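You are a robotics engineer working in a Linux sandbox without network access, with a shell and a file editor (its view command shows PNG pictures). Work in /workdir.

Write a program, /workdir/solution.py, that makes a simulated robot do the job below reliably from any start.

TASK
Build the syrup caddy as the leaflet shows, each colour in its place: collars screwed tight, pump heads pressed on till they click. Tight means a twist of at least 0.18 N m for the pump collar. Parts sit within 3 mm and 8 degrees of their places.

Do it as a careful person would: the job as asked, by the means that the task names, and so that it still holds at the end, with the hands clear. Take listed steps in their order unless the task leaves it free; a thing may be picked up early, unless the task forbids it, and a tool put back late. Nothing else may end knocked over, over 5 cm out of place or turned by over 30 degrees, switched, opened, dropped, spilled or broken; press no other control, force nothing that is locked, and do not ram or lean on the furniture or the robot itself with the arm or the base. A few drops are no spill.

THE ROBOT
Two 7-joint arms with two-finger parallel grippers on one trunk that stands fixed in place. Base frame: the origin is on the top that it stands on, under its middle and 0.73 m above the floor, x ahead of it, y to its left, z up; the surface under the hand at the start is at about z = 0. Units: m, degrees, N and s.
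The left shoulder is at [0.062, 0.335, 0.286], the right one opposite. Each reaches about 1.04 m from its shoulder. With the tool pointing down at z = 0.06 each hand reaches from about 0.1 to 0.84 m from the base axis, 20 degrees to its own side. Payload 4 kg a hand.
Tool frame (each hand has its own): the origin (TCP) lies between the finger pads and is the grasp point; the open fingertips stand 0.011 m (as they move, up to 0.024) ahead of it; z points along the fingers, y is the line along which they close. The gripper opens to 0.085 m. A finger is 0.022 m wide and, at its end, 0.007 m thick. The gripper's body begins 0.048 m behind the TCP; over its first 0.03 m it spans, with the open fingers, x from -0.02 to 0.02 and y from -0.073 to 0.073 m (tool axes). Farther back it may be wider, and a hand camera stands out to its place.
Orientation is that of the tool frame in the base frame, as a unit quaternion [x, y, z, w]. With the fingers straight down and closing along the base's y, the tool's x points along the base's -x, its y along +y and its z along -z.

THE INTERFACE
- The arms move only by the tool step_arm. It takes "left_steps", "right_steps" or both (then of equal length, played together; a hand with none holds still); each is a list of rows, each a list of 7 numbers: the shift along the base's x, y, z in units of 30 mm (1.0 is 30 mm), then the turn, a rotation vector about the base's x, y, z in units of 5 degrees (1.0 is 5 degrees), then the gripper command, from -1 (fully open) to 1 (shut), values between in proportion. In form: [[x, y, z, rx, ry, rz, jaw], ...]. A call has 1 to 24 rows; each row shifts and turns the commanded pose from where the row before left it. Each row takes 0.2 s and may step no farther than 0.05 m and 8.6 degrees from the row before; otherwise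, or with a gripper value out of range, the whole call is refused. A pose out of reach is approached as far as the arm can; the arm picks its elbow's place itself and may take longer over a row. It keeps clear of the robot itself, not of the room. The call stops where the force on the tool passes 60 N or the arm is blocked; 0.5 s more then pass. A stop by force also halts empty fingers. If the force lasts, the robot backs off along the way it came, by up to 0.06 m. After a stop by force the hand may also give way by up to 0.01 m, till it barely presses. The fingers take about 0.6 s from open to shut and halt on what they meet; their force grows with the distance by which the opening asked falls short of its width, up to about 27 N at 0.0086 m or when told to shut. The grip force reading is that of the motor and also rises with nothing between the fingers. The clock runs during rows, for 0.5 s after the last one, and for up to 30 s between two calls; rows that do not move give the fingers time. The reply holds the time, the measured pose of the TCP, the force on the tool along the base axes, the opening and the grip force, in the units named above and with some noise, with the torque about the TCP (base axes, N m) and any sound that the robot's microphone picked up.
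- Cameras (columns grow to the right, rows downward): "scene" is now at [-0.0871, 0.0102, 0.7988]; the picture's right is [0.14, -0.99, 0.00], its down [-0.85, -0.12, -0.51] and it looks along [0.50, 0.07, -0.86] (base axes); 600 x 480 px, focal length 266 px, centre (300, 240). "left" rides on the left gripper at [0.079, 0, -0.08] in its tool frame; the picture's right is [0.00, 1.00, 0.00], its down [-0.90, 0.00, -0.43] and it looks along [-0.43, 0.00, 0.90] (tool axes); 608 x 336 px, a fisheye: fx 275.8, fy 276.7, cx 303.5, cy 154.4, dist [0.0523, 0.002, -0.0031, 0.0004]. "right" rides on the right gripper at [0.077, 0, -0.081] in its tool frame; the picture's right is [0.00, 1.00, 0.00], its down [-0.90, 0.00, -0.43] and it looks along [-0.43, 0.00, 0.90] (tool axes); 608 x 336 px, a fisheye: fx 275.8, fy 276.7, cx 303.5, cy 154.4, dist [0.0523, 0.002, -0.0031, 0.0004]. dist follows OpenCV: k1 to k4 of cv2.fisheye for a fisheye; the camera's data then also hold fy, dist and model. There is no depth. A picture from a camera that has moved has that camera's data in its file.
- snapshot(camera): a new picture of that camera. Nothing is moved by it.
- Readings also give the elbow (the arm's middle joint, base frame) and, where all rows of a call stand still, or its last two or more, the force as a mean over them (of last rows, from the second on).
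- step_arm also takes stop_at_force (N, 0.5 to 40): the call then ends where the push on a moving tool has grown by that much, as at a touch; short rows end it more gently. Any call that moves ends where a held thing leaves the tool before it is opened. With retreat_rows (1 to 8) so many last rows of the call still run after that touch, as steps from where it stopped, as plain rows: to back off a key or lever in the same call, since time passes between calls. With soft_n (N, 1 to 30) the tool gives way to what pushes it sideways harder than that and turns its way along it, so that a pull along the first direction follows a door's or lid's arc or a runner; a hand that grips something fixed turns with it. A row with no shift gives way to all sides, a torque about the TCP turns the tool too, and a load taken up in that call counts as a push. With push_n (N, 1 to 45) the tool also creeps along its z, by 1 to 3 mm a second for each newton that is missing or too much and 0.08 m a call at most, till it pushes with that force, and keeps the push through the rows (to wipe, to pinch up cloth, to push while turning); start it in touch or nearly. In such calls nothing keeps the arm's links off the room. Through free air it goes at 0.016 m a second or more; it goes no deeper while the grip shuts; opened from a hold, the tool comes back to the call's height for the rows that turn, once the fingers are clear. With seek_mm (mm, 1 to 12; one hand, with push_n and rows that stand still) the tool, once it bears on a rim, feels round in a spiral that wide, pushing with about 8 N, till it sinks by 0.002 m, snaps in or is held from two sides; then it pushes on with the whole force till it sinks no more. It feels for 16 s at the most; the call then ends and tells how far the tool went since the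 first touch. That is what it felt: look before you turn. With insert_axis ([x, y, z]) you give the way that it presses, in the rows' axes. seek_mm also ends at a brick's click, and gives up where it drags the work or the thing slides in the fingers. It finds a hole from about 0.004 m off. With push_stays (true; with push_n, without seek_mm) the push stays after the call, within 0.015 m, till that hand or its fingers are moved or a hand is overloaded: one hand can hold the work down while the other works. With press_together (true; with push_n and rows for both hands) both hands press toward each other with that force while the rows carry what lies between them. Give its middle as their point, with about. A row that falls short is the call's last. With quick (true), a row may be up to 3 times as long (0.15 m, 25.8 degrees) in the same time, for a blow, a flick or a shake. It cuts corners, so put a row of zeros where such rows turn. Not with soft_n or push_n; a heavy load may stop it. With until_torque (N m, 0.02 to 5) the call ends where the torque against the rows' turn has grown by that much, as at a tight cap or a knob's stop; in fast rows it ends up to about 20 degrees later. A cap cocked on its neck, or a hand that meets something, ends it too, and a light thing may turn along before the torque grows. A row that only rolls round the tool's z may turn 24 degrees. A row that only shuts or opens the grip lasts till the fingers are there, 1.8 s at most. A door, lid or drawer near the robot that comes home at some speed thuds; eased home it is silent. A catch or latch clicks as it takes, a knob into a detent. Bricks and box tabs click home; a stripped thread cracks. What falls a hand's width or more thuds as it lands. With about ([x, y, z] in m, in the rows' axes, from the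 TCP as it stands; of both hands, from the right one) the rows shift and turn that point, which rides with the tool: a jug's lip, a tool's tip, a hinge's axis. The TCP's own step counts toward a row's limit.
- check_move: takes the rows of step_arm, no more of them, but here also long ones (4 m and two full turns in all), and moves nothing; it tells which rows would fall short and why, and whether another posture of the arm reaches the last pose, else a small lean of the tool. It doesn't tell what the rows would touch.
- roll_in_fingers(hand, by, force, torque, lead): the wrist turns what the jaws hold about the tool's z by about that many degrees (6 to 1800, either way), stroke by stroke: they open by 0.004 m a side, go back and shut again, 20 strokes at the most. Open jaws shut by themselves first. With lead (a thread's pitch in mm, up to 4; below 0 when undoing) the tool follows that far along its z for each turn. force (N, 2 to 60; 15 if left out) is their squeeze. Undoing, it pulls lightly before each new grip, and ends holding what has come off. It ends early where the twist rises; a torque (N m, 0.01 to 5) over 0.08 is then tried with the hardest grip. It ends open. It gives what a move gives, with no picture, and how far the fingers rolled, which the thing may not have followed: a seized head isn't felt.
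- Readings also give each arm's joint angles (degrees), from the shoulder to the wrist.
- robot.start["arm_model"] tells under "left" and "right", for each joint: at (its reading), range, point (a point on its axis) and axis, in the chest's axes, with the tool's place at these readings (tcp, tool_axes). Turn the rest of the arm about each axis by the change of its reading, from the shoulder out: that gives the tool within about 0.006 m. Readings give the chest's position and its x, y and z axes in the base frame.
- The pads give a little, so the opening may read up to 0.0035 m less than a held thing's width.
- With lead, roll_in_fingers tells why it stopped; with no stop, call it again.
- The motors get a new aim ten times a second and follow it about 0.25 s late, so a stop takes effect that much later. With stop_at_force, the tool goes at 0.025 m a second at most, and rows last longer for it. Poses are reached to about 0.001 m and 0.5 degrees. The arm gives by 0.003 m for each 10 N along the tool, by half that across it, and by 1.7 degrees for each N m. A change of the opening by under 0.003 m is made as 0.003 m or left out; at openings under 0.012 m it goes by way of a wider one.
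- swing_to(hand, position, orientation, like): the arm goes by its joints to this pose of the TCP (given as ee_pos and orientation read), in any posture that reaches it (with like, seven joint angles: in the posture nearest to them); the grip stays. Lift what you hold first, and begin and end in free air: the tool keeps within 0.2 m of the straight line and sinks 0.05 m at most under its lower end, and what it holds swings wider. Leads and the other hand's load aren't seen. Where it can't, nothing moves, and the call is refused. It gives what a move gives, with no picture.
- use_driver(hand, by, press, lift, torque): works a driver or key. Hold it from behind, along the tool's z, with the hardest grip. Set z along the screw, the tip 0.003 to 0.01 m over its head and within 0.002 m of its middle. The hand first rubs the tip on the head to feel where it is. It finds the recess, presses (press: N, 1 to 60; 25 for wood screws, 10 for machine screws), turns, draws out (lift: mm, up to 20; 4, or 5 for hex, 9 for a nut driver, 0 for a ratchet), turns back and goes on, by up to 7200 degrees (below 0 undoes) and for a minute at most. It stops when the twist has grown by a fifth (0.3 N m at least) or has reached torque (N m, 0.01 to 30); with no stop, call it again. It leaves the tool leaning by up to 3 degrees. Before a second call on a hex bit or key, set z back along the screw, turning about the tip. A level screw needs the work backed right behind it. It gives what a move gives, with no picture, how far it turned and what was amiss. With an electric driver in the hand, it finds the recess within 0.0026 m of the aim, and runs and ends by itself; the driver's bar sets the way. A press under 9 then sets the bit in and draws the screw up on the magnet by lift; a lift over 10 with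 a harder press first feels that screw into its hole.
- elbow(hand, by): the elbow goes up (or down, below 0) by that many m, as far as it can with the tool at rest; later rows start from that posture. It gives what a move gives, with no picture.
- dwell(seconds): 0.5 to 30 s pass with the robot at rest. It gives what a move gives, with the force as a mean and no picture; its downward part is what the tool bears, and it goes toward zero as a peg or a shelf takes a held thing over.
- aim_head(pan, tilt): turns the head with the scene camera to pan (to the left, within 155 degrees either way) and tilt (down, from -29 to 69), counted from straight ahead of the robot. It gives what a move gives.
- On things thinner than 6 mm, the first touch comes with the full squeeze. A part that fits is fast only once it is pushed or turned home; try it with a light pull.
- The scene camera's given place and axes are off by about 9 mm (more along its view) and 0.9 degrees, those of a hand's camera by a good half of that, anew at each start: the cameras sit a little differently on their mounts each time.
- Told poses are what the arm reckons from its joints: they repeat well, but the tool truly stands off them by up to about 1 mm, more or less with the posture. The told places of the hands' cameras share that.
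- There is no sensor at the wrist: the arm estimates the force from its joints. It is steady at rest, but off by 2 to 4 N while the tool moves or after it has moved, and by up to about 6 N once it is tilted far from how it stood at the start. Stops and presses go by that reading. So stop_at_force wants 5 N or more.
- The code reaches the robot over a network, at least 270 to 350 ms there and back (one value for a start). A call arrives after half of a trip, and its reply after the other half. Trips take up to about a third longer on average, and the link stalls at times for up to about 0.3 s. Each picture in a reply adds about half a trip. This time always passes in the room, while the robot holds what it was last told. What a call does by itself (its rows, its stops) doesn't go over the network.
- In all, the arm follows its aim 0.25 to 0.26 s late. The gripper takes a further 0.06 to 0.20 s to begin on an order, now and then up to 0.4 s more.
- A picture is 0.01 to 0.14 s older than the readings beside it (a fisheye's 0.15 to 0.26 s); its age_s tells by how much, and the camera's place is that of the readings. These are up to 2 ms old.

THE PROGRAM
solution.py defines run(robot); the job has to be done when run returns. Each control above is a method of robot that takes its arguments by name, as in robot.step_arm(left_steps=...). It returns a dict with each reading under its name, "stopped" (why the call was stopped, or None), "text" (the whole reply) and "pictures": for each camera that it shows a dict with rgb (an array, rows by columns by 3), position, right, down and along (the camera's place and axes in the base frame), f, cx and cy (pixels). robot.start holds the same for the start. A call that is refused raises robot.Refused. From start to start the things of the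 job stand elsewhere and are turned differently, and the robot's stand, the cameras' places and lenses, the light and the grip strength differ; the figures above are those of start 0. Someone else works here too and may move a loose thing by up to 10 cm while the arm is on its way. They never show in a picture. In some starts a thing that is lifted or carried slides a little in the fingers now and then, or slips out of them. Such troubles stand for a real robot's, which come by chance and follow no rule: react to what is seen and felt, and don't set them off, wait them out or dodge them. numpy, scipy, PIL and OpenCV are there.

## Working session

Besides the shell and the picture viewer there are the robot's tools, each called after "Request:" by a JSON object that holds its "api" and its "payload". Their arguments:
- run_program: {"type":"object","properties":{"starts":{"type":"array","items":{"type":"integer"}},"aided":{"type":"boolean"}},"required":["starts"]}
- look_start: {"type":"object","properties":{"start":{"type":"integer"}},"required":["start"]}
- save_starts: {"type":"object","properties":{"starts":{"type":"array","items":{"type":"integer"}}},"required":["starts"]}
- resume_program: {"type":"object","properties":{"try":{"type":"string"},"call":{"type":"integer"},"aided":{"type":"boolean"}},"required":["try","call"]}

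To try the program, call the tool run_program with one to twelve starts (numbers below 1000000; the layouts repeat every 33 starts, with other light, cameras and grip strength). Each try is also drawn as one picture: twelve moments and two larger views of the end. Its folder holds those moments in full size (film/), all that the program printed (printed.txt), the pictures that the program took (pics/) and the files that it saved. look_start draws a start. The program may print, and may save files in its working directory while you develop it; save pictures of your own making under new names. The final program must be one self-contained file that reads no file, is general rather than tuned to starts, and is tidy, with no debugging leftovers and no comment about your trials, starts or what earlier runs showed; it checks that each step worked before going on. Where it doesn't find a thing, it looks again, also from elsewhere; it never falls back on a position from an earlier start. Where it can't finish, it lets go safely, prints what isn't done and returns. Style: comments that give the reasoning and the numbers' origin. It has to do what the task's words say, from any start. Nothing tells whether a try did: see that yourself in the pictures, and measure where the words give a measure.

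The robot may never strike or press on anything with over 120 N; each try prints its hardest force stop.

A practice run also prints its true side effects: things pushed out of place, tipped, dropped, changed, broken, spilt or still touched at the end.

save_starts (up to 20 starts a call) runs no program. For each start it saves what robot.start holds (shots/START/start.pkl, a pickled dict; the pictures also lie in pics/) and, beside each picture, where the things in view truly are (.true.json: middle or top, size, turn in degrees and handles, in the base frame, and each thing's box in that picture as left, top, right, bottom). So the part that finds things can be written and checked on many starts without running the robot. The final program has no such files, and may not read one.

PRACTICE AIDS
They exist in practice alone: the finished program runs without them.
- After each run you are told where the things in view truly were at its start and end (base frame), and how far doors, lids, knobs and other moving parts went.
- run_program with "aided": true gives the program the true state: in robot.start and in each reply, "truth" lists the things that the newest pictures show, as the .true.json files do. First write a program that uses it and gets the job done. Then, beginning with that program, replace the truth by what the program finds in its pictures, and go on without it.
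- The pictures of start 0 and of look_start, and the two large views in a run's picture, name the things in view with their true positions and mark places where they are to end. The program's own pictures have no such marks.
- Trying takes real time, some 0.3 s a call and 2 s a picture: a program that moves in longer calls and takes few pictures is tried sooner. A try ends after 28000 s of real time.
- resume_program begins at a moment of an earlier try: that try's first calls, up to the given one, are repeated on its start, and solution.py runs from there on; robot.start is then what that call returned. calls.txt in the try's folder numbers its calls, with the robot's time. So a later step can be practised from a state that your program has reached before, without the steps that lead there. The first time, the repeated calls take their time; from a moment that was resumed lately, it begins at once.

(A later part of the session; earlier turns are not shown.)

```bash
cd /workdir; sed -n 255,310p src/p7_job.py; cat src/p4_world.py
```

```text
            arm.travel(arm.raised(tool))

    def come_over(self, arm, tool):
        """Brings the hand down to a pose from above, feeling for anything that isn't expected there."""
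        self.fly_to(arm, tool)
        arm.go(tool, within=3 * MM, step=0.006, stop_at_force=12)

    def pick(self, part):
        for _ in range(6):
            self.find_missing()
            arm, grasp, _, _ = self.planner.to_pick(part)
            planned = part.pose
            arm.make_ready(grasp.width + GAP)
            # Someone may have moved things meanwhile: look before going down among them, and again from near by.
            self.fly_to(arm, planned @ grasp.pose @ shift(z=-BACK))
            self.look(arm)
            if not all(other.sure for other in self.parts):
                continue
            self.come_over(arm, planned @ grasp.pose @ shift(z=-BACK))
            view = self.look(arm)
            if not self.confirm(part, view):
                part.sure, part.since = False, view.number
                self.planner.failed.append(planned @ grasp.pose)
                continue
            part.sure, tool = True, part.pose @ grasp.pose
            if apart(part.pose, planned)[1] > 12 or not all(other.sure for other in self.parts) \
                    or self.planner.rate(arm, part, tool[None], np.array([grasp.width]), measured=True)[0] == np.inf:
                continue
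            for holder in self.world.things:
                if holder.kind == HOLDERS.get(part.kind) and norm((holder.pose - part.pose)[:3, 3]) < 0.01:
                    holder.pose = upright(part.pose)
            self.planner.failed.append(tool)
            self.lose(part)
            arm.go(tool @ shift(z=-BACK), within=1.5 * MM)
            self.take(arm, part, grasp, tool)
            self.planner.failed.pop()
            arm.go(arm.raised(arm.tool), within=10 * MM, step=0.02)
            self.measure_held(arm)
            return arm
        raise Trouble(f"the {part} doesn't keep still for a grasp")

    def take(self, arm, part, grasp, tool):
        """Goes in along the fingers and shuts them. If that doesn't work, it comes out the same way."""
        start = arm.tool
        try:
            arm.go(tool, within=MM, step=0.004, stop_at_force=9)
            if grasp.feel:
                arm.grip(grasp.width + 7 * MM)
                arm.line(tool @ shift(z=grasp.feel), step=0.001, stop_at_force=5)
            arm.grip(0)
            # The pads give by up to 3.5 mm, and a bottle is 4 mm narrower below its shoulder.
            if not -(8 if part.kind == 'bottle' else 4) * MM < arm.opening - grasp.width < 3 * MM:
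                raise Trouble(f"the fingers didn't close on the {part} as they should")
        except Trouble:
            arm.grip(grasp.width + GAP)
            arm.go(start, within=10 * MM, step=0.015)


# ---------------------------------------------------------------------------------------- the room

CELL = 5 * MM
XS, YS = np.arange(0.03, 0.78, CELL), np.arange(-0.66, 0.66, CELL)     # the part of the top that is mapped
RIGHT_END = -0.72                                                      # furniture stands beyond the top's right end
LEAFLET = 420, 300                                                     # mm, an A3 sheet
FREE = (10, 10, 8, 20, 20, 20)                                         # slack of a thing that may lean
FLAT = (10, 10, 0.7, 0.5, 0.5, 15)                                     # slack of a thing that rests on the level

# How each kind can rest: what points up in its frame, and after how much yaw it looks the same again.
# A lying bottle rests on its foot and its shoulder, a pump on its tube's end and its flange, a head on
# its skirt, its cap and its spout.
RESTS = {
    'bottle': [((0, 0, 1), 90), ((1, 0, 0.035), 360)],
    'pump': [((1, 0, 0.11), 360)],
    'collar': [((0, 0, 1), 1), ((0, 0, -1), 1), ((1, 0, 0), 180)],
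    'head': [((0, 0, 1), 360), ((0, 0, -1), 360), ((-0.26, 0.94, 0.23), 360), ((-0.26, -0.94, 0.23), 360)],
    'plate': [((0, 1, 0), 180)],
}


def resting(up):
    """The least turn that brings a direction of a part's frame to the top."""
    axis = cross(np.array(up, float), UP)
    return turn(unit(axis) if norm(axis) > 1e-6 else 'x', angle_between(np.array(up, float), UP))


def settled(part, pose, levels):
    """The nearest pose in which the part rests flat; it is put on one of the levels if one is near."""
    ups = np.array([up for up, _ in RESTS[part.kind]] + [UP])
    ups = np.concatenate([ups @ turn('z', 360 * k / SYMMETRY[part.kind])[:3, :3] for k in range(SYMMETRY[part.kind])])
    up = ups[np.argmin(angle_between(ups, pose[2, :3]))]
    centre = carry(pose, part.middle)
    flat = shift(*centre) @ resting(pose[:3, :3] @ up) @ shift(*-centre) @ pose
    gaps = np.array(levels) - carry(flat, part.corners)[:, 2].min()
    gap = gaps[np.argmin(np.abs(gaps))]
    return moved(flat, gap * UP * (abs(gap) < 5 * MM))


def mosaic(views, points, value, screens=None):
    """The mean over the views of value(view, pixels) at some points; near views count more."""
    total = count = np.zeros(points.shape[:-1])
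    for view in views:
        pixels = view.project(points)
        weight = view.read(view.clear, pixels) * ramp(norm(points - view.eye), 0.62, 0.3)
        if screens is not None:
            weight *= ~screens.hide(points.reshape(-1, 3), view.eye).reshape(weight.shape)
        total, count = total + weight * value(view, pixels), count + weight
    return total / np.maximum(count, 0.3)


def matching(colour):
    return lambda view, pixels: view.read(view.mask(colour), pixels) / 255


class World:
    """What is known of the room and of the things in it."""

    def __init__(self):
        self.views = []
        self.things = []        # everything with a pose
        self.caddy = self.leaflet = None
        self.order = COLOURS    # from left to right, as the leaflet shows
        self.walls = (0.6, 0.44)    # x of the wall ahead and y of the wall to the left; cautious till they are measured
        self.floor = np.zeros((len(XS), len(YS)))       # heights of the top and the boards
        self.bumps = self.floor                         # the same with the cloth and a cell's margin

    def screens(self, *without):
        return Screens([thing for thing in self.things if thing not in without])

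    def read_leaflet(self, spots):
        """Finds the leaning sheet among the triangulated spots, balances the cameras on its paper and reads it."""
        spots = spots[spots[:, 2] > 0.03]
        terms = np.c_[spots[:, 1:], np.ones(len(spots))]
        tries = [np.linalg.lstsq(terms[three], spots[three, 0], rcond=None)[0]
                 for three in np.random.default_rng(0).integers(len(spots), size=(60, 3))]
        on = max((np.abs(terms @ plane - spots[:, 0]) < 4 * MM for plane in tries), key=np.sum)
        skew, lean, ahead = np.linalg.lstsq(terms[on], spots[on, 0], rcond=None)[0]
        y = np.median(spots[on, 1])
        foot = shift(ahead + skew * y, y) @ turn('z', -90 - np.degrees(np.arctan(skew)))
        sheet = turn('x', -np.degrees(np.arctan(lean)))

        def on_sheet(left, right, low, high):
            return carry(foot @ sheet, grid(np.arange(left, right, 2), [0], np.arange(low, high, 2))[:, 0] * MM)

        for camera in {id(view.camera): view.camera for view in self.views}.values():
            shots = [(view, view.project(on_sheet(-120, 120, 20, 200))) for view in self.views if view.camera is camera]
            rgb = np.concatenate([view.read(view.rgb, pixels)[view.read(view.clear, pixels) > 0] for view, pixels in shots])
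            camera.white = np.median(rgb[rgb.sum(1) > np.median(rgb.sum(1))], 0).astype(np.float32)
        # Low down the paper stands out against the wooden top: that tells where its sides are.
        paper = mosaic(self.views, on_sheet(-340, 340, 4, 40), matching('grey')).mean(1)
        foot = foot @ shift((-340 + LEAFLET[0] / 2 + 2 * np.argmax(np.convolve(paper, np.ones(LEAFLET[0] // 2), 'valid'))) * MM)
        # The last of its eight panels shows the caddy from above, with the slots toward the reader.
        panel = on_sheet(LEAFLET[0] / 4, LEAFLET[0] / 2, 20, LEAFLET[1] * 0.4)
        columns = {colour: (mosaic(self.views, panel, matching(colour)) ** 2).sum(1) for colour in COLOURS}
        if min(column.sum() for column in columns.values()) < 2:
            raise Trouble("the leaflet can't be read")
        self.order = sorted(COLOURS, key=lambda colour: np.argmax(ndimage.gaussian_filter1d(columns[colour], 3)))
        # The stand behind the sheet is taken to fill the space under it.
        back, top = np.sin(np.arctan(lean)) * LEAFLET[1], np.cos(np.arctan(lean)) * LEAFLET[1]
        self.leaflet = Thing('leaflet', pose=foot @ sheet, shape=[Prism(0, LEAFLET[1], LEAFLET[0], 8, y=4)])
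        steps = [Prism(0, top * k / 5, LEAFLET[0], back / 5, y=back * (k + 0.5) / 5) for k in range(1, 6)]
        self.things += [self.leaflet, Thing('easel', pose=foot, shape=steps)]

    def map_room(self):
        """The grey walls begin where the wooden top ends; boards and cloth are told by their colours."""
        screens = Screens([self.leaflet])
        grey = mosaic(self.views, grid(XS, YS, [0.0])[:, :, 0], matching('grey'), screens)

        def wall(places, profile, beyond):
            rise = ndimage.gaussian_filter1d(profile, 1.5, order=1)
            return places[np.argmax(rise * (places > beyond))]

        beside = np.abs(np.abs(YS - self.leaflet.pose[1, 3]) - 0.32) < 0.08
        self.walls = (wall(XS, grey[:, beside].mean(1), self.leaflet.pose[0, 3] + 0.1),
                      wall(YS, grey[(XS > 0.2) & (XS < 0.65)].mean(0), self.leaflet.pose[1, 3] + 0.3))
        boards, cloth = (mosaic(self.views, grid(XS, YS, [BOARD])[:, :, 0], matching(colour), screens) > 0.5 for colour in ('board', 'cloth'))
        patches, count = ndimage.label(ndimage.binary_opening(boards, np.ones((3, 3))))
        for patch in range(1, count + 1):
            cells = np.argwhere(patches == patch)[:, ::-1].astype(np.int32)
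            if len(cells) > 700:    # a third of a board
                cv2.fillConvexPoly(self.floor, np.rint(cv2.boxPoints(cv2.minAreaRect(cells))).astype(np.int32), BOARD)
        # The crumpled cloth rises from its rim to about 30 mm.
        cloth = ndimage.binary_fill_holes(ndimage.binary_closing(ndimage.binary_opening(cloth, np.ones((2, 2))), iterations=2))
        self.bumps = ndimage.grey_dilation(np.maximum(self.floor, (ndimage.distance_transform_edt(cloth) * CELL).clip(0, 0.03)), 3)

    def floor_at(self, points, heights=None):
        i, j = (np.rint((points[..., k] - axis[0]) / CELL).astype(int).clip(0, len(axis) - 1) for k, axis in enumerate((XS, YS)))
        return (self.floor if heights is None else heights)[i, j]

    def levels(self, points):
        """The heights at which something could rest under these points: on the top, a board or the caddy's plate."""
        levels = set(self.floor_at(points))
        if self.caddy.distance(points * (1, 1, 0) + 6 * MM * UP).min() < 0:
            levels.add(SEATS['bottle'] * MM)
        return sorted(levels)

    def skyline(self, held=None):
        """The height at which things are carried: 25 mm over the tallest loose thing."""
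        return 0.025 + max([0.147] + [carry(thing.pose, thing.corners)[:, 2].max() for thing in self.things
                                      if thing.colour and thing is not held and thing.pose[2, 3] < 0.16])

    def clearance(self, balls, things):
        """For each row of balls, their least distance from the top, the walls and the things (50 mm at most)."""
        centres, radii = balls[..., :3], balls[..., 3]
        gaps = centres[..., 2] - self.floor_at(centres, self.bumps) + 2 * MM      # heights are known best
        for axis, wall in enumerate(self.walls):
            gaps = np.minimum(gaps, wall - 6 * MM - centres[..., axis])     # a wall is found to about a map cell
        gaps = np.minimum(gaps, centres[..., 1] - RIGHT_END)
        low, high = centres.min((0, 1)), centres.max((0, 1))
        for thing in things:
            if norm(thing.centre - thing.centre.clip(low, high)) < thing.reach + 0.1:
                near = norm(centres - thing.centre) < thing.reach + radii + 0.05
                gaps[near] = np.minimum(gaps[near], thing.distance(centres[near]))
        return (gaps - radii).min(-1).clip(None, 0.05)

    def best_views(self, thing, centre, views, count):
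        """The views that show most of the thing there, the near ones first."""
        screens = self.screens(thing)
        probes = centre + 0.4 * thing.reach * np.r_[np.eye(3)[:2], -np.eye(3)[:2], [UP * 0.5, UP * 0.1]]
        worth = [np.mean(view.read(view.clear, view.project(probes)) * ~screens.hide(probes, view.eye)) / norm(centre - view.eye)
                 for view in views]
        return [views[k] for k in np.argsort(worth)[::-1][:count] if worth[k] > 0.3 * max(worth)]

    def find_caddy(self, caddy, views):
        """Edges at the plate's and at the sockets' height line up over the views: slide their pattern over them."""
        def edges(view, pixels):
            logs = cv2.GaussianBlur(np.log(view.rgb[..., 2] + np.float32(20)), (0, 0), 1.2)
            return view.read(np.hypot(*np.gradient(logs)).clip(0, 0.08), pixels)

        sheets = []
        for prisms in (caddy.shape[:1], caddy.shape[1:4]):
            points = grid(XS, YS, [prisms[0].corners[-1, 2]])[:, :, 0]
            sheet = mosaic(views, points, edges, Screens([self.leaflet])) * mosaic(views, points, matching('grey')).clip(0.1, 0.5)
            sheets.append((prisms, sheet - ndimage.uniform_filter(sheet, 7)))
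        guesses = []
        for yaw in range(-180, 180, 3):
            score = 0
            for prisms, sheet in sheets:
                pattern = np.zeros((65, 65), np.uint8)
                for prism in prisms:
                    corners = carry(turn('z', yaw), prism.corners[:len(prism.corners) // 2])[:, 1::-1] / CELL + 32
                    cv2.polylines(pattern, [np.rint(corners * 16).astype(np.int32)], True, 255, 1, cv2.LINE_AA, 4)
                score = score + cv2.filter2D(sheet.astype(np.float32), -1, pattern / np.float32(255))
            i, j = np.unravel_index(score.argmax(), score.shape)
            guesses.append((score[i, j], shift(XS[i], YS[j]) @ turn('z', yaw)))
        return self.best_fit(caddy, [max(guesses, key=lambda guess: guess[0])[1]], views, FLAT)

    def best_fit(self, thing, guesses, views, slack):
        """Fits each guess; returns the best pose and the share of its outline that was found."""
        if not guesses:
            return None, 0.0
        screens = self.screens(thing)
        views = self.best_views(thing, carry(guesses[0], thing.middle), views, 7)
        if len(guesses) > 3:
            rough = [fit(thing, pose, views[:5], screens, slack, (8, 5, 3)) for pose in guesses]
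            guesses = [pose for pose, _ in sorted(rough, key=lambda found: -found[1])[:3]]
        pose, share = max((fit(thing, pose, views, screens, slack) for pose in guesses), key=lambda found: found[1])
        return lettering_up(pose, views, screens) if thing.kind == 'plate' else pose, share

    def spots(self, colour, views, heights, size, count):
        """Places where the views agree on a patch of this colour and size that no known thing explains."""
        alike = Screens([thing for thing in self.things if thing.colour == colour and colour in COLOURS], 2 * MM)
        share = np.mean([mosaic(views, grid(XS, YS, [z])[:, :, 0], matching(colour), alike) for z in heights], 0)
        score = ndimage.gaussian_filter(share, size / CELL / 4) - ndimage.gaussian_filter(share, size / CELL)
        peaks = np.argwhere((score == ndimage.maximum_filter(score, 7)) & (score > 0.03))
        peaks = peaks[np.argsort(-score[tuple(peaks.T)])]
        places = np.c_[XS[peaks[:, 0]], YS[peaks[:, 1]], np.full(len(peaks), np.mean(heights))]
        free = (places[:, 0] < self.walls[0]) & (places[:, 1] < self.walls[1]) & (places[:, 1] > RIGHT_END + 0.12)
        for thing in self.things:
            if thing.kind not in ('caddy', 'stand'):
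                free &= thing.distance(places) > (10 * MM if thing.colour in (colour, '') and colour not in COLOURS else 0)
        return places[free][:count]

    def guesses(self, part, spot, views, ways, lifts):
        """The poses near the spot that the part's colour fills best without spilling over.

        `ways` are as in RESTS; `lifts` are the heights to try over the floor, in tenths of the part's reach.
        """
        cell = part.reach / 10
        corner = np.r_[spot[:2] - 18 * cell, 0]
        block = mosaic(self.best_views(part, spot, views, 7), corner + cell * grid(*[np.arange(37)] * 3), matching(part.colour)) ** 2
        probes = grid(*[np.arange(-12, 13) * cell] * 3).reshape(-1, 3) + part.middle
        depth = np.min([prism.distance(probes) for prism in part.shape], 0)
        inside, shell = (some[::len(some) // 60 + 1] for some in (probes[depth < 0.2 * cell], probes[np.abs(depth - 3 * cell) < cell / 2]))
        nudges = grid(np.arange(-6, 7), np.arange(-6, 7), lifts).reshape(-1, 1, 1, 3)
        found = []
        for up, period in ways:
            rest = resting(up) @ shift(*-part.middle)
            height = self.floor_at(spot) - carry(rest, part.corners)[:, 2].min()
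            poses = np.array([shift(*spot[:2], height) @ turn('z', yaw) @ rest for yaw in range(0, period, 12)])
            filled = []
            for points in (inside, shell):
                index = (np.rint((carry(poses, points) - corner) / cell).astype(int) + nudges).clip(0, 36)
                filled.append(np.mean(block[index[..., 0], index[..., 1], index[..., 2]], -1))
            score = filled[0] - 0.5 * filled[1]
            best = score.max(0)
            peaks = np.flatnonzero(best == ndimage.maximum_filter1d(best, 5, mode='wrap'))
            for yaw in peaks[np.argsort(-best[peaks])][:3]:
                found.append((best[yaw], moved(poses[yaw], nudges[score[:, yaw].argmax(), 0, 0] * cell)))
        found.sort(key=lambda guess: -guess[0])
        return [pose for score, pose in found[:7 if len(lifts) == 1 else 14] if score > max(0.03, 0.45 * found[0][0])]

    def fit_at(self, part, spot, views):
        """The part's pose near a spot, and the share of its outline that was found."""
        guesses = self.guesses(part, spot, views, RESTS[part.kind] + [(UP, 180)] * (part.kind == 'plate'), [0])
        pose, share = self.best_fit(part, guesses, views, FLAT)
        if pose is None or part.kind == 'plate' and share > 0.3:
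            return pose, share
        starts = [pose] + guesses[:1]
        # On a board's edge a part leans away from the board.
        centre, ring = carry(pose, part.middle), Prism(0, 0, 2).corners / MM
        uphill = self.floor_at(centre + 0.8 * part.reach * ring) @ ring
        if norm(uphill) > BOARD:
            lean = turn(unit(cross(uphill, UP)), np.degrees(BOARD / part.reach))
            starts.append(shift(*centre[:2], part.middle[2] + BOARD / 2) @ lean @ turn('z', yaw_of(pose)) @ shift(*-part.middle))
        return self.steadiest(part, self.best_fit(part, starts, views, FREE), views, (pose, share))

    def fit_anyhow(self, part, spot, views):
        """As fit_at, for a part that may have come to rest on other things, any way up."""
        ways = [(turn('z', round_about)[:3, :3] @ turn('y', tilt)[:3, 2], 360) for tilt in range(0, 181, 30)
                for round_about in range(0, 360 // SYMMETRY[part.kind] if tilt % 180 else 1, 45)]
        pose, share = self.best_fit(part, self.guesses(part, spot, views, ways, [0, 2, 4, 7, 10]), views, FREE)
        return pose, share - 0.1        # so much freedom finds some fit nearly anywhere

    def refit(self, part, views):
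        """Fits the part again from where it is thought to be."""
        return self.steadiest(part, self.best_fit(part, [part.pose], views, FREE), views)

    def steadiest(self, part, leaning, views, flat=(None, 0.0)):
        """Chooses between a free fit and resting flat; each is a pose with its share.

        A free fit gains up to 0.1 even on a part that rests flat. So a smaller gain counts only for a clear
        lean at a place where something can prop the part up: a board's edge, the cloth or another thing.
        """
        pose, share = leaning
        corners = carry(pose, part.corners)
        level = settled(part, pose, self.levels(corners))
        flat = max(flat, self.best_fit(part, [level], views, FLAT), key=lambda found: found[1])
        propped = np.ptp(np.r_[self.floor_at(corners), self.floor_at(corners, self.bumps)]) > 0 \
            or any(thing.distance(corners).min() < 6 * MM for thing in self.things if thing is not part)
        clear = propped and apart(level, pose)[1] > 4 and not in_holder(part, pose)
        return leaning if share > flat[1] + (0.04 if clear else 0.15) else flat

    def find_part(self, part, views, anyhow=False):
        """Tries the likeliest spots of the part's colour; with `anyhow`, odd poses too if the usual ones fail."""
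        heights, size = {'bottle': ((0.03, 0.05), 0.07), 'plate': ((0.012, 0.035), 0.04)}.get(part.kind, ((0.016,), 0.035))
        best = self.find_in_tube(part, views) if part.kind == 'pump' else (None, 0.0)
        doubt = 0.18 * (part.kind == 'pump')    # any two pale edges look a little like a lying pump
        spots = self.spots(part.colour, views, heights, size, 4)
        tries = [(self.fit_at, spot, 0.5) for spot in spots] + [(self.fit_anyhow, spot, 0.4) for spot in spots[:2] if anyhow]
        for method, spot, enough in tries:
            if best[1] < enough:
                pose, share = method(part, spot, views)
                best = max(best, (pose, share - doubt), key=lambda found: found[1])
        return best

    def empty_holders(self, part):
        """The poses in which the part could stand in a tube, stand or slot that no other part is in."""
        feet = [thing.pose for thing in self.things if thing.kind == HOLDERS.get(part.kind)]
        if part.kind == 'plate':
            feet += [self.caddy.pose @ seat_of('plate', place) for place in range(3)]
        others = [thing for thing in self.things if thing.kind == part.kind and thing is not part]
        return [foot for foot in feet if all(apart(foot, other.pose)[0] > 0.02 for other in others)]

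    def fit_standing(self, part, foot, views):
        """Fits a part that stands in a holder or at its place. A plate can lean by 16 degrees in its stand."""
        views, screens = self.best_views(part, carry(foot, part.middle), views, 5), self.screens(part)
        upright, *leaning = (fit(part, foot @ turn('x', lean), views, screens, (2, 2, 0.5, 1, 1, 4), (5, 3, 2, 2))
                             for lean in ((0, -16, 16) if part.kind == 'plate' else (0,)))
        return max([upright] + [(pose, share - 0.08) for pose, share in leaning], key=lambda found: found[1])

    def find_in_tube(self, pump, views):
        """A pump stands in a grey tube, unless it has fallen."""
        both = Thing('pump', 'grey', shape=SHAPES['tube'] + pump.shape[3:])
        spots = self.spots('grey', views, (0.03, 0.06, 0.09, 0.12), 0.03, 3)
        return max((self.best_fit(both, [shift(*spot[:2], self.floor_at(spot))], views, FLAT) for spot in spots),
                   key=lambda found: found[1], default=(None, 0.0))
```

```bash
cd /workdir; cat src/p3_fit.py; cat dev/off.py
```

```text
# --------------------------------------------------------------------------------- fitting outlines

def ramp(value, zero, one):
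    return np.minimum(np.maximum((value - zero) / (one - zero), 0), 1)


def likeness(colour, rgb):
    """How well white-balanced pixels match a colour, from 0 to 1.

    Shade hardly changes the logarithms of red over green and of green over blue. Measured as (red, yellow):
    lime (-0.55, 1.0), mango (0.45, 1.2), ginger (1.1, 0.2), cloth (0.2, 0.9), boards (0.2, 0.35), top (0.2, 0.15).
    Highlights draw each of them toward (0, 0).
    """
    logs = np.log(rgb + 0.03)
    red, yellow = logs[..., 0] - logs[..., 1], logs[..., 1] - logs[..., 2]
    light = np.maximum(rgb[..., 0], rgb[..., 1])
    if colour == 'lime':
        return ramp(red, -0.08, -0.25) * ramp(yellow, 0.0, 0.2)
    if colour == 'mango':
        shaded = ramp(red - 0.12 * yellow, 0.17, 0.27) * ramp(yellow, 0.45, 0.7) * ramp(yellow - red, 0.0, 0.2)
        shining = ramp(light, 1.15, 1.35) * ramp(red, 0.15, 0.25) * ramp(yellow - 0.4 * red, 0.0, 0.08)
        return np.maximum(shaded, shining)
    if colour == 'ginger':
        return ramp(red - 0.8 * yellow, 0.17, 0.35) * ramp(red, 0.22, 0.4)
    if colour == 'cloth':
        return ramp(yellow, 0.5, 0.7) * ramp(red - 0.12 * yellow, 0.22, 0.14) * ramp(red, -0.05, 0.05)
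    if colour == 'board':
        return ramp(yellow - 0.5 * red, 0.12, 0.2) * ramp(yellow, 0.75, 0.6) * ramp(red, 0.03, 0.1)
    grey = ramp(red + yellow, 0.26, 0.12) * ramp(red - yellow, -0.4, -0.2)
    if colour == 'black':
        return ramp(light, 0.5, 0.33) * ramp(red + yellow, 0.45, 0.25) * ramp(red - yellow, -0.6, -0.3)
    if colour == 'white':
        return grey * ramp(light, 0.5, 0.62) * ramp(red + yellow, -0.2, -0.1)
    return grey


class Screens:
    """The boxes round some things' prisms, to tell what they hide."""

    def __init__(self, things, grow=0.0):
        boxes = [(thing.pose @ shift(*prism.middle), prism.half + grow) for thing in things for prism in thing.shape]
        self.poses = np.array([pose for pose, _ in boxes]).reshape(-1, 4, 4)
        self.halves = np.array([half for _, half in boxes]).reshape(-1, 3)

    def hide(self, points, eye):
        if not len(points) or not len(self.poses):
            return np.zeros(len(points), bool)
        # Only the boxes that reach into the cone from the eye to the points need testing.
        to_boxes, ahead = self.poses[:, :3, 3] - eye, unit(points.mean(0) - eye)
        widths = np.degrees(np.pi / 2 * norm(self.halves) / norm(to_boxes))
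        near = angle_between(to_boxes, ahead) < widths + angle_between(points - eye, ahead).max()
        axes, halves = self.poses[near, :3, :3].transpose(2, 0, 1), self.halves[near].T[..., None]
        start, way = -np.sum(axes * to_boxes[near], -1, keepdims=True), axes @ (points - eye).T + 1e-12
        a, b = (-halves - start) / way, (halves - start) / way
        enter, leave = np.minimum(a, b).max(0), np.maximum(a, b).min(0)
        return ((enter < leave) & (enter < 1) & (leave > 0)).any(0)


def outline(thing, pose, eye, spacing):
    """Points on the thing's edges as seen from the eye, `spacing` radians apart.

    Returns the points, their outward normals and whether each lies on the outer outline.
    """
    ahead = unit(carry(pose, thing.middle) - eye)
    right = unit(cross(ahead, np.eye(3)[np.argmin(np.abs(ahead))]))
    axes = np.array([right, cross(ahead, right), ahead]).T
    rims = [rim for rim, way in RIMS.get(thing.kind, ()) if pose[:3, :3] @ way @ unit(eye - carry(pose, rim.middle)) > 0.2]
    points, normals, hulls = [], [], []
    for prism in thing.shape + rims:
        corners = (carry(pose, prism.corners) - eye) @ axes
        flat = 1000 * corners[:, :2] / corners[:, 2:].clip(0.01)
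        ring = corners[cv2.convexHull(flat.astype(np.float32), returnPoints=False)[:, 0]]
        after = np.concatenate([ring[1:], ring[:1]])
        hulls.append(unit(cross(after, ring)))
        run = np.append(0, np.cumsum(norm(unit(after) - unit(ring))))
        at = np.interp(np.arange(spacing / 2, run[-1], spacing), run, np.arange(len(run)))
        edge, part = at.astype(int), (at % 1)[:, None]
        points.append(ring[edge] * (1 - part) + after[edge] * part)
        normals.append(hulls[-1][edge])
    counts = [len(some) for some in points]
    on_rim = np.repeat(np.arange(len(points)) >= len(thing.shape), counts)
    on_label = on_rim & np.repeat([prism.half[2] > 0 for prism in thing.shape + rims], counts)
    points, normals = np.concatenate(points), np.concatenate(normals)
    beside = unit(points) + 0.005 * normals
    outer = np.all([(sides @ beside.T).max(0) > 0 for sides in hulls[:len(thing.shape)]], 0)
    points = points @ axes.T + eye
    keep = outer != on_rim
    if thing.kind == 'caddy':
        # Walls and mouths are darker than the faces that look up, so all normals are to point from dark to light.
        owner, height = np.repeat(np.arange(len(counts)), counts), carry(inverse(pose), points)[:, 2]
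        tops = np.array([prism.corners[-1, 2] for prism in thing.shape + rims])
        keep, on_label = on_rim | ((owner > 0) & (height < tops[owner] - MM)), owner == len(thing.shape)
        outer[:] = False
    if thing.kind in ('caddy', 'pump'):     # only these hide some of their own inner edges
        keep[keep & ~outer] = ~Screens([thing.placed(pose)], -0.8 * MM).hide(points[keep & ~outer], eye)
    normals[on_label] *= -1                 # the colour ends at a label just as at the outline
    return points[keep], normals[keep] @ axes.T, (outer | on_label)[keep]


def find_edges(colour, view, points, normals, outer, span):
    """Along each normal, within `span` pixels: how many pixels off the edge is, how distinct, and whether in view."""
    step = 1.0 if span > 3 else 0.5
    offsets = np.arange(-span - 3, span + 3.01, step)
    pixels = view.project(points)
    across = view.project(points + normals * (norm(points - view.eye) / view.focal[0])[:, None]) - pixels
    rgb = view.colours(pixels[:, None] + offsets[:, None] * across[:, None])

    def at(values, by):
        return values[:, int((3 + by) / step):][:, :int(2 * span / step) + 1]

    match = likeness('grey' if colour == 'white' else colour, rgb)      # white is grey in the shade
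    inside, outside = (at(match, -1.5) + at(match, -3)) / 2, (at(match, 2) + at(match, 3)) / 2
    change = at(rgb, 1) - at(rgb, -1)
    contrast = norm(change) / (norm(at(rgb, 0)) + 0.1)
    if colour in COLOURS:
        # Faces seen at a grazing angle are washed out, so an edge counts a little even without the colour inside it.
        strength = (0.3 + 0.7 * inside) * (1 - outside) * (contrast + 0.2 * (span > 3) * (at(match, -1) - at(match, 1)).clip(0))
    elif colour == 'black':
        strength = (0.8 * inside + 0.2) * contrast * (change.sum(-1) > 0)
    else:
        strength = (inside + 0.05) * np.sqrt(contrast) * (0.65 - 0.3 * outside)
    strength = np.where(outer[:, None], strength, contrast * (0.3 + 0.7 * np.maximum(inside, outside)))
    if colour == 'metal':
        strength = (0.3 + 0.7 * outside) * contrast * (change.sum(-1) > 0)
    offsets = at(offsets[None], 0)[0]
    best = offsets[np.argmax(strength * np.exp(-0.5 * (offsets / span) ** 2), 1)]
    near = np.abs(offsets - best[:, None]) <= 1.01
    peak = (strength * near).max(1)
    weights = near * (strength - 0.6 * peak[:, None]).clip(0) + 1e-9
    seen = view.read(view.clear, pixels - 2 * across) & view.read(view.clear, pixels + 2 * across)
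    return weights @ offsets / weights.sum(1), ramp(peak, 0.05, 0.22), seen > 0


def fit(thing, pose, views, screens, slack, spans=(8, 8, 5, 3, 2, 2), frame=None):
    """Moves a pose till the thing's outline lies on the edges in the pictures.

    `slack` holds how far it is likely to be off: three shifts in mm and three turns in degrees, along the
    axes of `frame` (the base's if left out). Returns the pose and the share of the outline that was found.
    """
    axes = np.eye(3) if frame is None else frame[:3, :3]
    scale = np.r_[np.multiply(slack[:3], MM), np.radians(slack[3:])]
    pose, so_far, share = pose.copy(), np.zeros(6), 0.0
    for span in spans:
        centre, rows, unseen = carry(pose, thing.middle), [], 0
        for view in views:
            spacing = np.clip(thing.reach / norm(centre - view.eye) / 14, 0.006, 0.02) * (2 if span > 3 else 1)
            points, normals, outer = outline(thing, pose, view.eye, spacing)
            offsets, distinct, seen = find_edges(thing.colour, view, points, normals, outer, span)
            seen &= ~screens.hide(points, view.eye) & (outer | (span <= 5) | (thing.kind == 'caddy'))
            slope = np.c_[normals @ axes, cross(points - centre, normals) @ axes] * scale
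            rows.append(np.c_[slope * (view.focal[0] / norm(points - view.eye))[:, None], offsets, distinct][seen])
            unseen += np.sum(~seen)
        rows = np.concatenate(rows or [np.zeros((0, 8))])
        if len(rows) < 8:
            return pose, 0.0
        slopes, offsets, distinct = rows[:, :6], rows[:, 6], rows[:, 7]
        step = np.zeros(6)
        for noise in (span, span / 2, span / 4):
            # Neighbouring points err alike, so each counts as a fifth of a measurement.
            weights = distinct / (1 + ((offsets - slopes @ step) / noise) ** 2) ** 2 / noise ** 2 / 5
            step = np.linalg.solve((slopes.T * weights) @ slopes + np.eye(6), (slopes.T * weights) @ offsets - so_far)
        so_far += step
        found = distinct / (1 + (offsets - slopes @ step) ** 2)
        share = found.sum() / (len(rows) + 0.15 * unseen)
        if thing.kind == 'caddy':
            # Its long edges still match after a push along them, so the short ones have to match too.
            short = (unit(slopes[:, :3] / scale[:3]) @ pose[:3, 0]) ** 2
            share = min(share, found @ short / short.sum())
        spin = Rotation.from_rotvec(axes @ (step * scale)[3:]).as_matrix()
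        pose[:3, :3], pose[:3, 3] = spin @ pose[:3, :3], spin @ (pose[:3, 3] - centre) + centre + axes @ (step * scale)[:3]
    return pose, share


def search(thing, pose, view, screens, slack, frame=None, tries=16):
    """As fit, for one close picture. Edges lie near each other there, so it also tries from starts round the best so far."""
    axes = np.eye(3) if frame is None else frame[:3, :3]
    best = fit(thing, pose, [view], screens, slack, (12, 8, 5, 5, 3, 2), frame)
    for k, figures in enumerate(np.random.default_rng(0).normal(size=(tries, 6)) * slack):
        start, figures = (pose, figures) if k < tries / 2 else (best[0], figures / 3)
        centre, spin = carry(start, thing.middle), axes @ figures[3:]
        start = shift(*centre + axes @ figures[:3] * MM) @ turn(unit(spin), norm(spin)) @ shift(*-centre) @ start
        best = max(best, fit(thing, start, [view], screens, slack, (12, 8, 5, 5, 3, 2)[2 * (k >= tries / 2):], frame), key=lambda found: found[1])
    return best


def turned_to_spout(head, views, screens):
    """A head's pose, turned to where the pictures show its spout. That is too small a part of the outline for a fit to tell."""
    turns = np.arange(-180, 180, 4)
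    poses = np.array([head.pose @ turn('z', by) for by in turns])
    # Five points along the spout have to show the colour, and those beside it should not; a hidden one tells nothing.
    probes = carry(poses, grid(np.linspace(19, 36, 5), [-9, 0, 9], [18]).reshape(-1, 3) * MM)
    total, count = 0.06, 0.1
    for view in views:
        pixels = view.project(probes)
        shown = view.read(view.clear, pixels) * ~screens.hide(probes.reshape(-1, 3), view.eye).reshape(len(turns), -1)
        total, count = total + shown * likeness(head.colour, view.colours(pixels)), count + shown
    match = (total / count).reshape(-1, 5, 3)
    scores = np.sort(match[..., 1])[:, :2].mean(1) - 0.4 * match[..., ::2].mean((1, 2)) - np.abs(turns) / 2000
    best = scores.argmax()
    return poses[best] if abs(turns[best]) > 4 and scores[best] > scores[turns == 0] + 0.35 else head.pose


def lettering_up(pose, views, screens):
    """A plate's pose, or the same turned over if the pictures show its lettering in the lower half."""
    strokes = np.zeros(2)
    for view in views:
        side = np.sign(pose[:3, 1] @ (view.eye - pose[:3, 3]))
        points = carry(pose, grid(np.arange(-16, 17), [2 * side], [8, 11, 14, 22, 25, 28])[:, 0] * MM)
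        pixels = view.project(points)
        shown = view.read(view.clear, pixels) * ~screens.hide(points.reshape(-1, 3), view.eye).reshape(-1, 6)
        # Pale strokes make steps along a line, which a highlight doesn't. They count where both halves show.
        steps = np.abs(np.diff(view.colours(pixels)[..., 2], axis=0)) * shown[1:] * shown[1:, ::-1]
        strokes += steps.reshape(-1, 2, 3).sum((0, 2))
    return pose @ shift(z=36 * MM) @ turn('y', 180) if strokes[0] > strokes[1] + 1 else pose
"""offline harness"""
import sys,glob,pickle,time,os
src=''.join(open(f).read() for f in sorted(glob.glob('/workdir/src/p*.py')))
open('/workdir/tmp/all%d.tmp'%os.getpid(),'w').write(src); os.replace('/workdir/tmp/all%d.tmp'%os.getpid(),'/workdir/tmp/all.py')
sys.path.insert(0,'/workdir/tmp'); sys.path.insert(0,'/workdir/dev')
sys.dont_write_bytecode=True
from all import *
import all as M
from viz import sheet
ALLT=pickle.load(open('/workdir/tmp/allt.pkl','rb'))
RUNS={int(d.split('start')[1]):d for d in sorted(glob.glob('/workdir/runs/00[89]_start*')+glob.glob('/workdir/runs/01[01]_start*')) if os.path.exists(d+'/shots.pkl')}
def qpose(p,q):
    T=shift(*p); T[:3,:3]=Rotation.from_quat(q).as_matrix(); return T
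def views_of(n,cache=True):
    S=pickle.load(open(RUNS[n]+'/shots.pkl','rb')); cams={h:Camera() for h in('left','right')}
    V=[View(i,s,cams[s['cam']],qpose(s['read'][s['cam']+'_ee_pos'],s['read'][s['cam']+'_orientation']),s['read'][s['cam']+'_grip_width']) for i,s in enumerate(S)]
    f=f'/workdir/tmp/c{n}.pkl'
    if cache and os.path.exists(f): C=pickle.load(open(f,'rb'))
    else:
        C={}
        for h in cams: sp=calibrate([v for v in V if v.camera is cams[h]]); C[h]=(cams[h].mount,sp)
        pickle.dump(C,open(f,'wb'))
    for h in cams: cams[h].mount=C[h][0]
    return V,np.concatenate([C[h][1] for h in cams])
def bright(im,g=.7): return (255*(im/255.)**g).astype(np.uint8)
def draw(v,things,im=None,k=1,W=None,col=(0,255,255)):
    if im is None: im=cv2.resize(bright(v.rgb),None,fx=k,fy=k,interpolation=cv2.INTER_CUBIC)
    for t in things:
        if (t.centre-v.eye)@v.pose[:3,2]<0.03: continue
        p,_,_=outline(t,t.pose,v.eye,0.008)
        if W is not None: p=p[~W.screens(t).hide(p,v.eye)]
        for x,y in (v.project(p)+.5)*k-.5: cv2.circle(im,(int(round(x)),int(round(y))),0,col,-1)
    return im
def crop(v,t,W=None,k=3,r=45,things=None):
    im=draw(v,things or [t],k=k,W=W); x,y=np.rint(v.project(t.centre)*k).astype(int); R=r*k
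    im=cv2.copyMakeBorder(im,R,R,R,R,0); x=np.clip(x,0,608*k); y=np.clip(y,0,336*k); return np.ascontiguousarray(im[y:y+2*R,x:x+2*R])
NAMES={'bottle':'bottle','pump':'syrup pump','collar':'collar','head':'pump head','plate':'name plate','caddy':'caddy'}
def tcentre(t): return carry(t.pose,np.array([.013,0,.0115])) if t.kind=='head' else t.centre
def err(t,L):
    c=[x for x in L if NAMES[t.kind] in x['name'] and (t.kind not in('bottle','plate') or t.colour in x['name'])]
    x=min(c,key=lambda x:norm(tcentre(t)-x['centre'])); e=(tcentre(t)-x['centre'])*1000
    dy=0
    if x['tilt']<3 and t.kind in('bottle','head','plate','caddy'):
        per={'bottle':90,'plate':180}.get(t.kind,360); dy=(yaw_of(t.pose)-x['yaw']+(90 if t.kind=='head' else 0)+per/2)%per-per/2
    return e,dy,tilt_of(t.pose),x['tilt']
def load(run):
    D=pickle.load(open(f'/workdir/runs/{run}/dump.pkl','rb')); V=[]; cams={}
    for i,d in enumerate(D['views']):
        v=View.__new__(View); v.number=i; v.tool=d['tool']; v.opening=d['opening']; v.rgb=d['rgb']; v.focal=d['focal']; v.middle=d['middle']; v.series=d['series']; v.told=d['told']
        v.camera=cams.setdefault(d['mount'].tobytes(),Camera(d['mount'],d['white'])); v._clear=None; v._masks={}; V.append(v)
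    D['V']=V; return D
def showfits(D,nums,k=2,box=None,kinds=None):
    ims=[]
    for n in nums:
        v=D['V'][n]; im=cv2.resize(bright(v.rgb),None,fx=k,fy=k,interpolation=cv2.INTER_CUBIC); best={}
        for f in D['fits']:
            if f[0]==n and (kinds is None or f[1] in kinds) and f[5]>=best.get(f[1:3],(0,)*6)[5]: best[f[1:3]]=f
        for f in best.values(): draw(v,[Thing(f[1],f[2],f[4])],im,k,col=(255,0,255) if f[1]=='caddy' else (0,255,255))
        if box: im=im[box[1]*k:box[3]*k,box[0]*k:box[2]*k]
        im=np.ascontiguousarray(im); cv2.putText(im,str(n),(4,16),0,.6,(255,255,0),2); ims.append(im)
    return ims
def save(name,ims,cols=2):
    h=max(i.shape[0] for i in ims); w=max(i.shape[1] for i in ims); rows=-(-len(ims)//cols); S=np.zeros((rows*h,cols*w,3),np.uint8)
    for j,i in enumerate(ims): S[j//cols*h:][:i.shape[0],j%cols*w:][:,:i.shape[1]]=i
    cv2.imwrite('/workdir/tmp/'+name+'.png',S[...,::-1])
```

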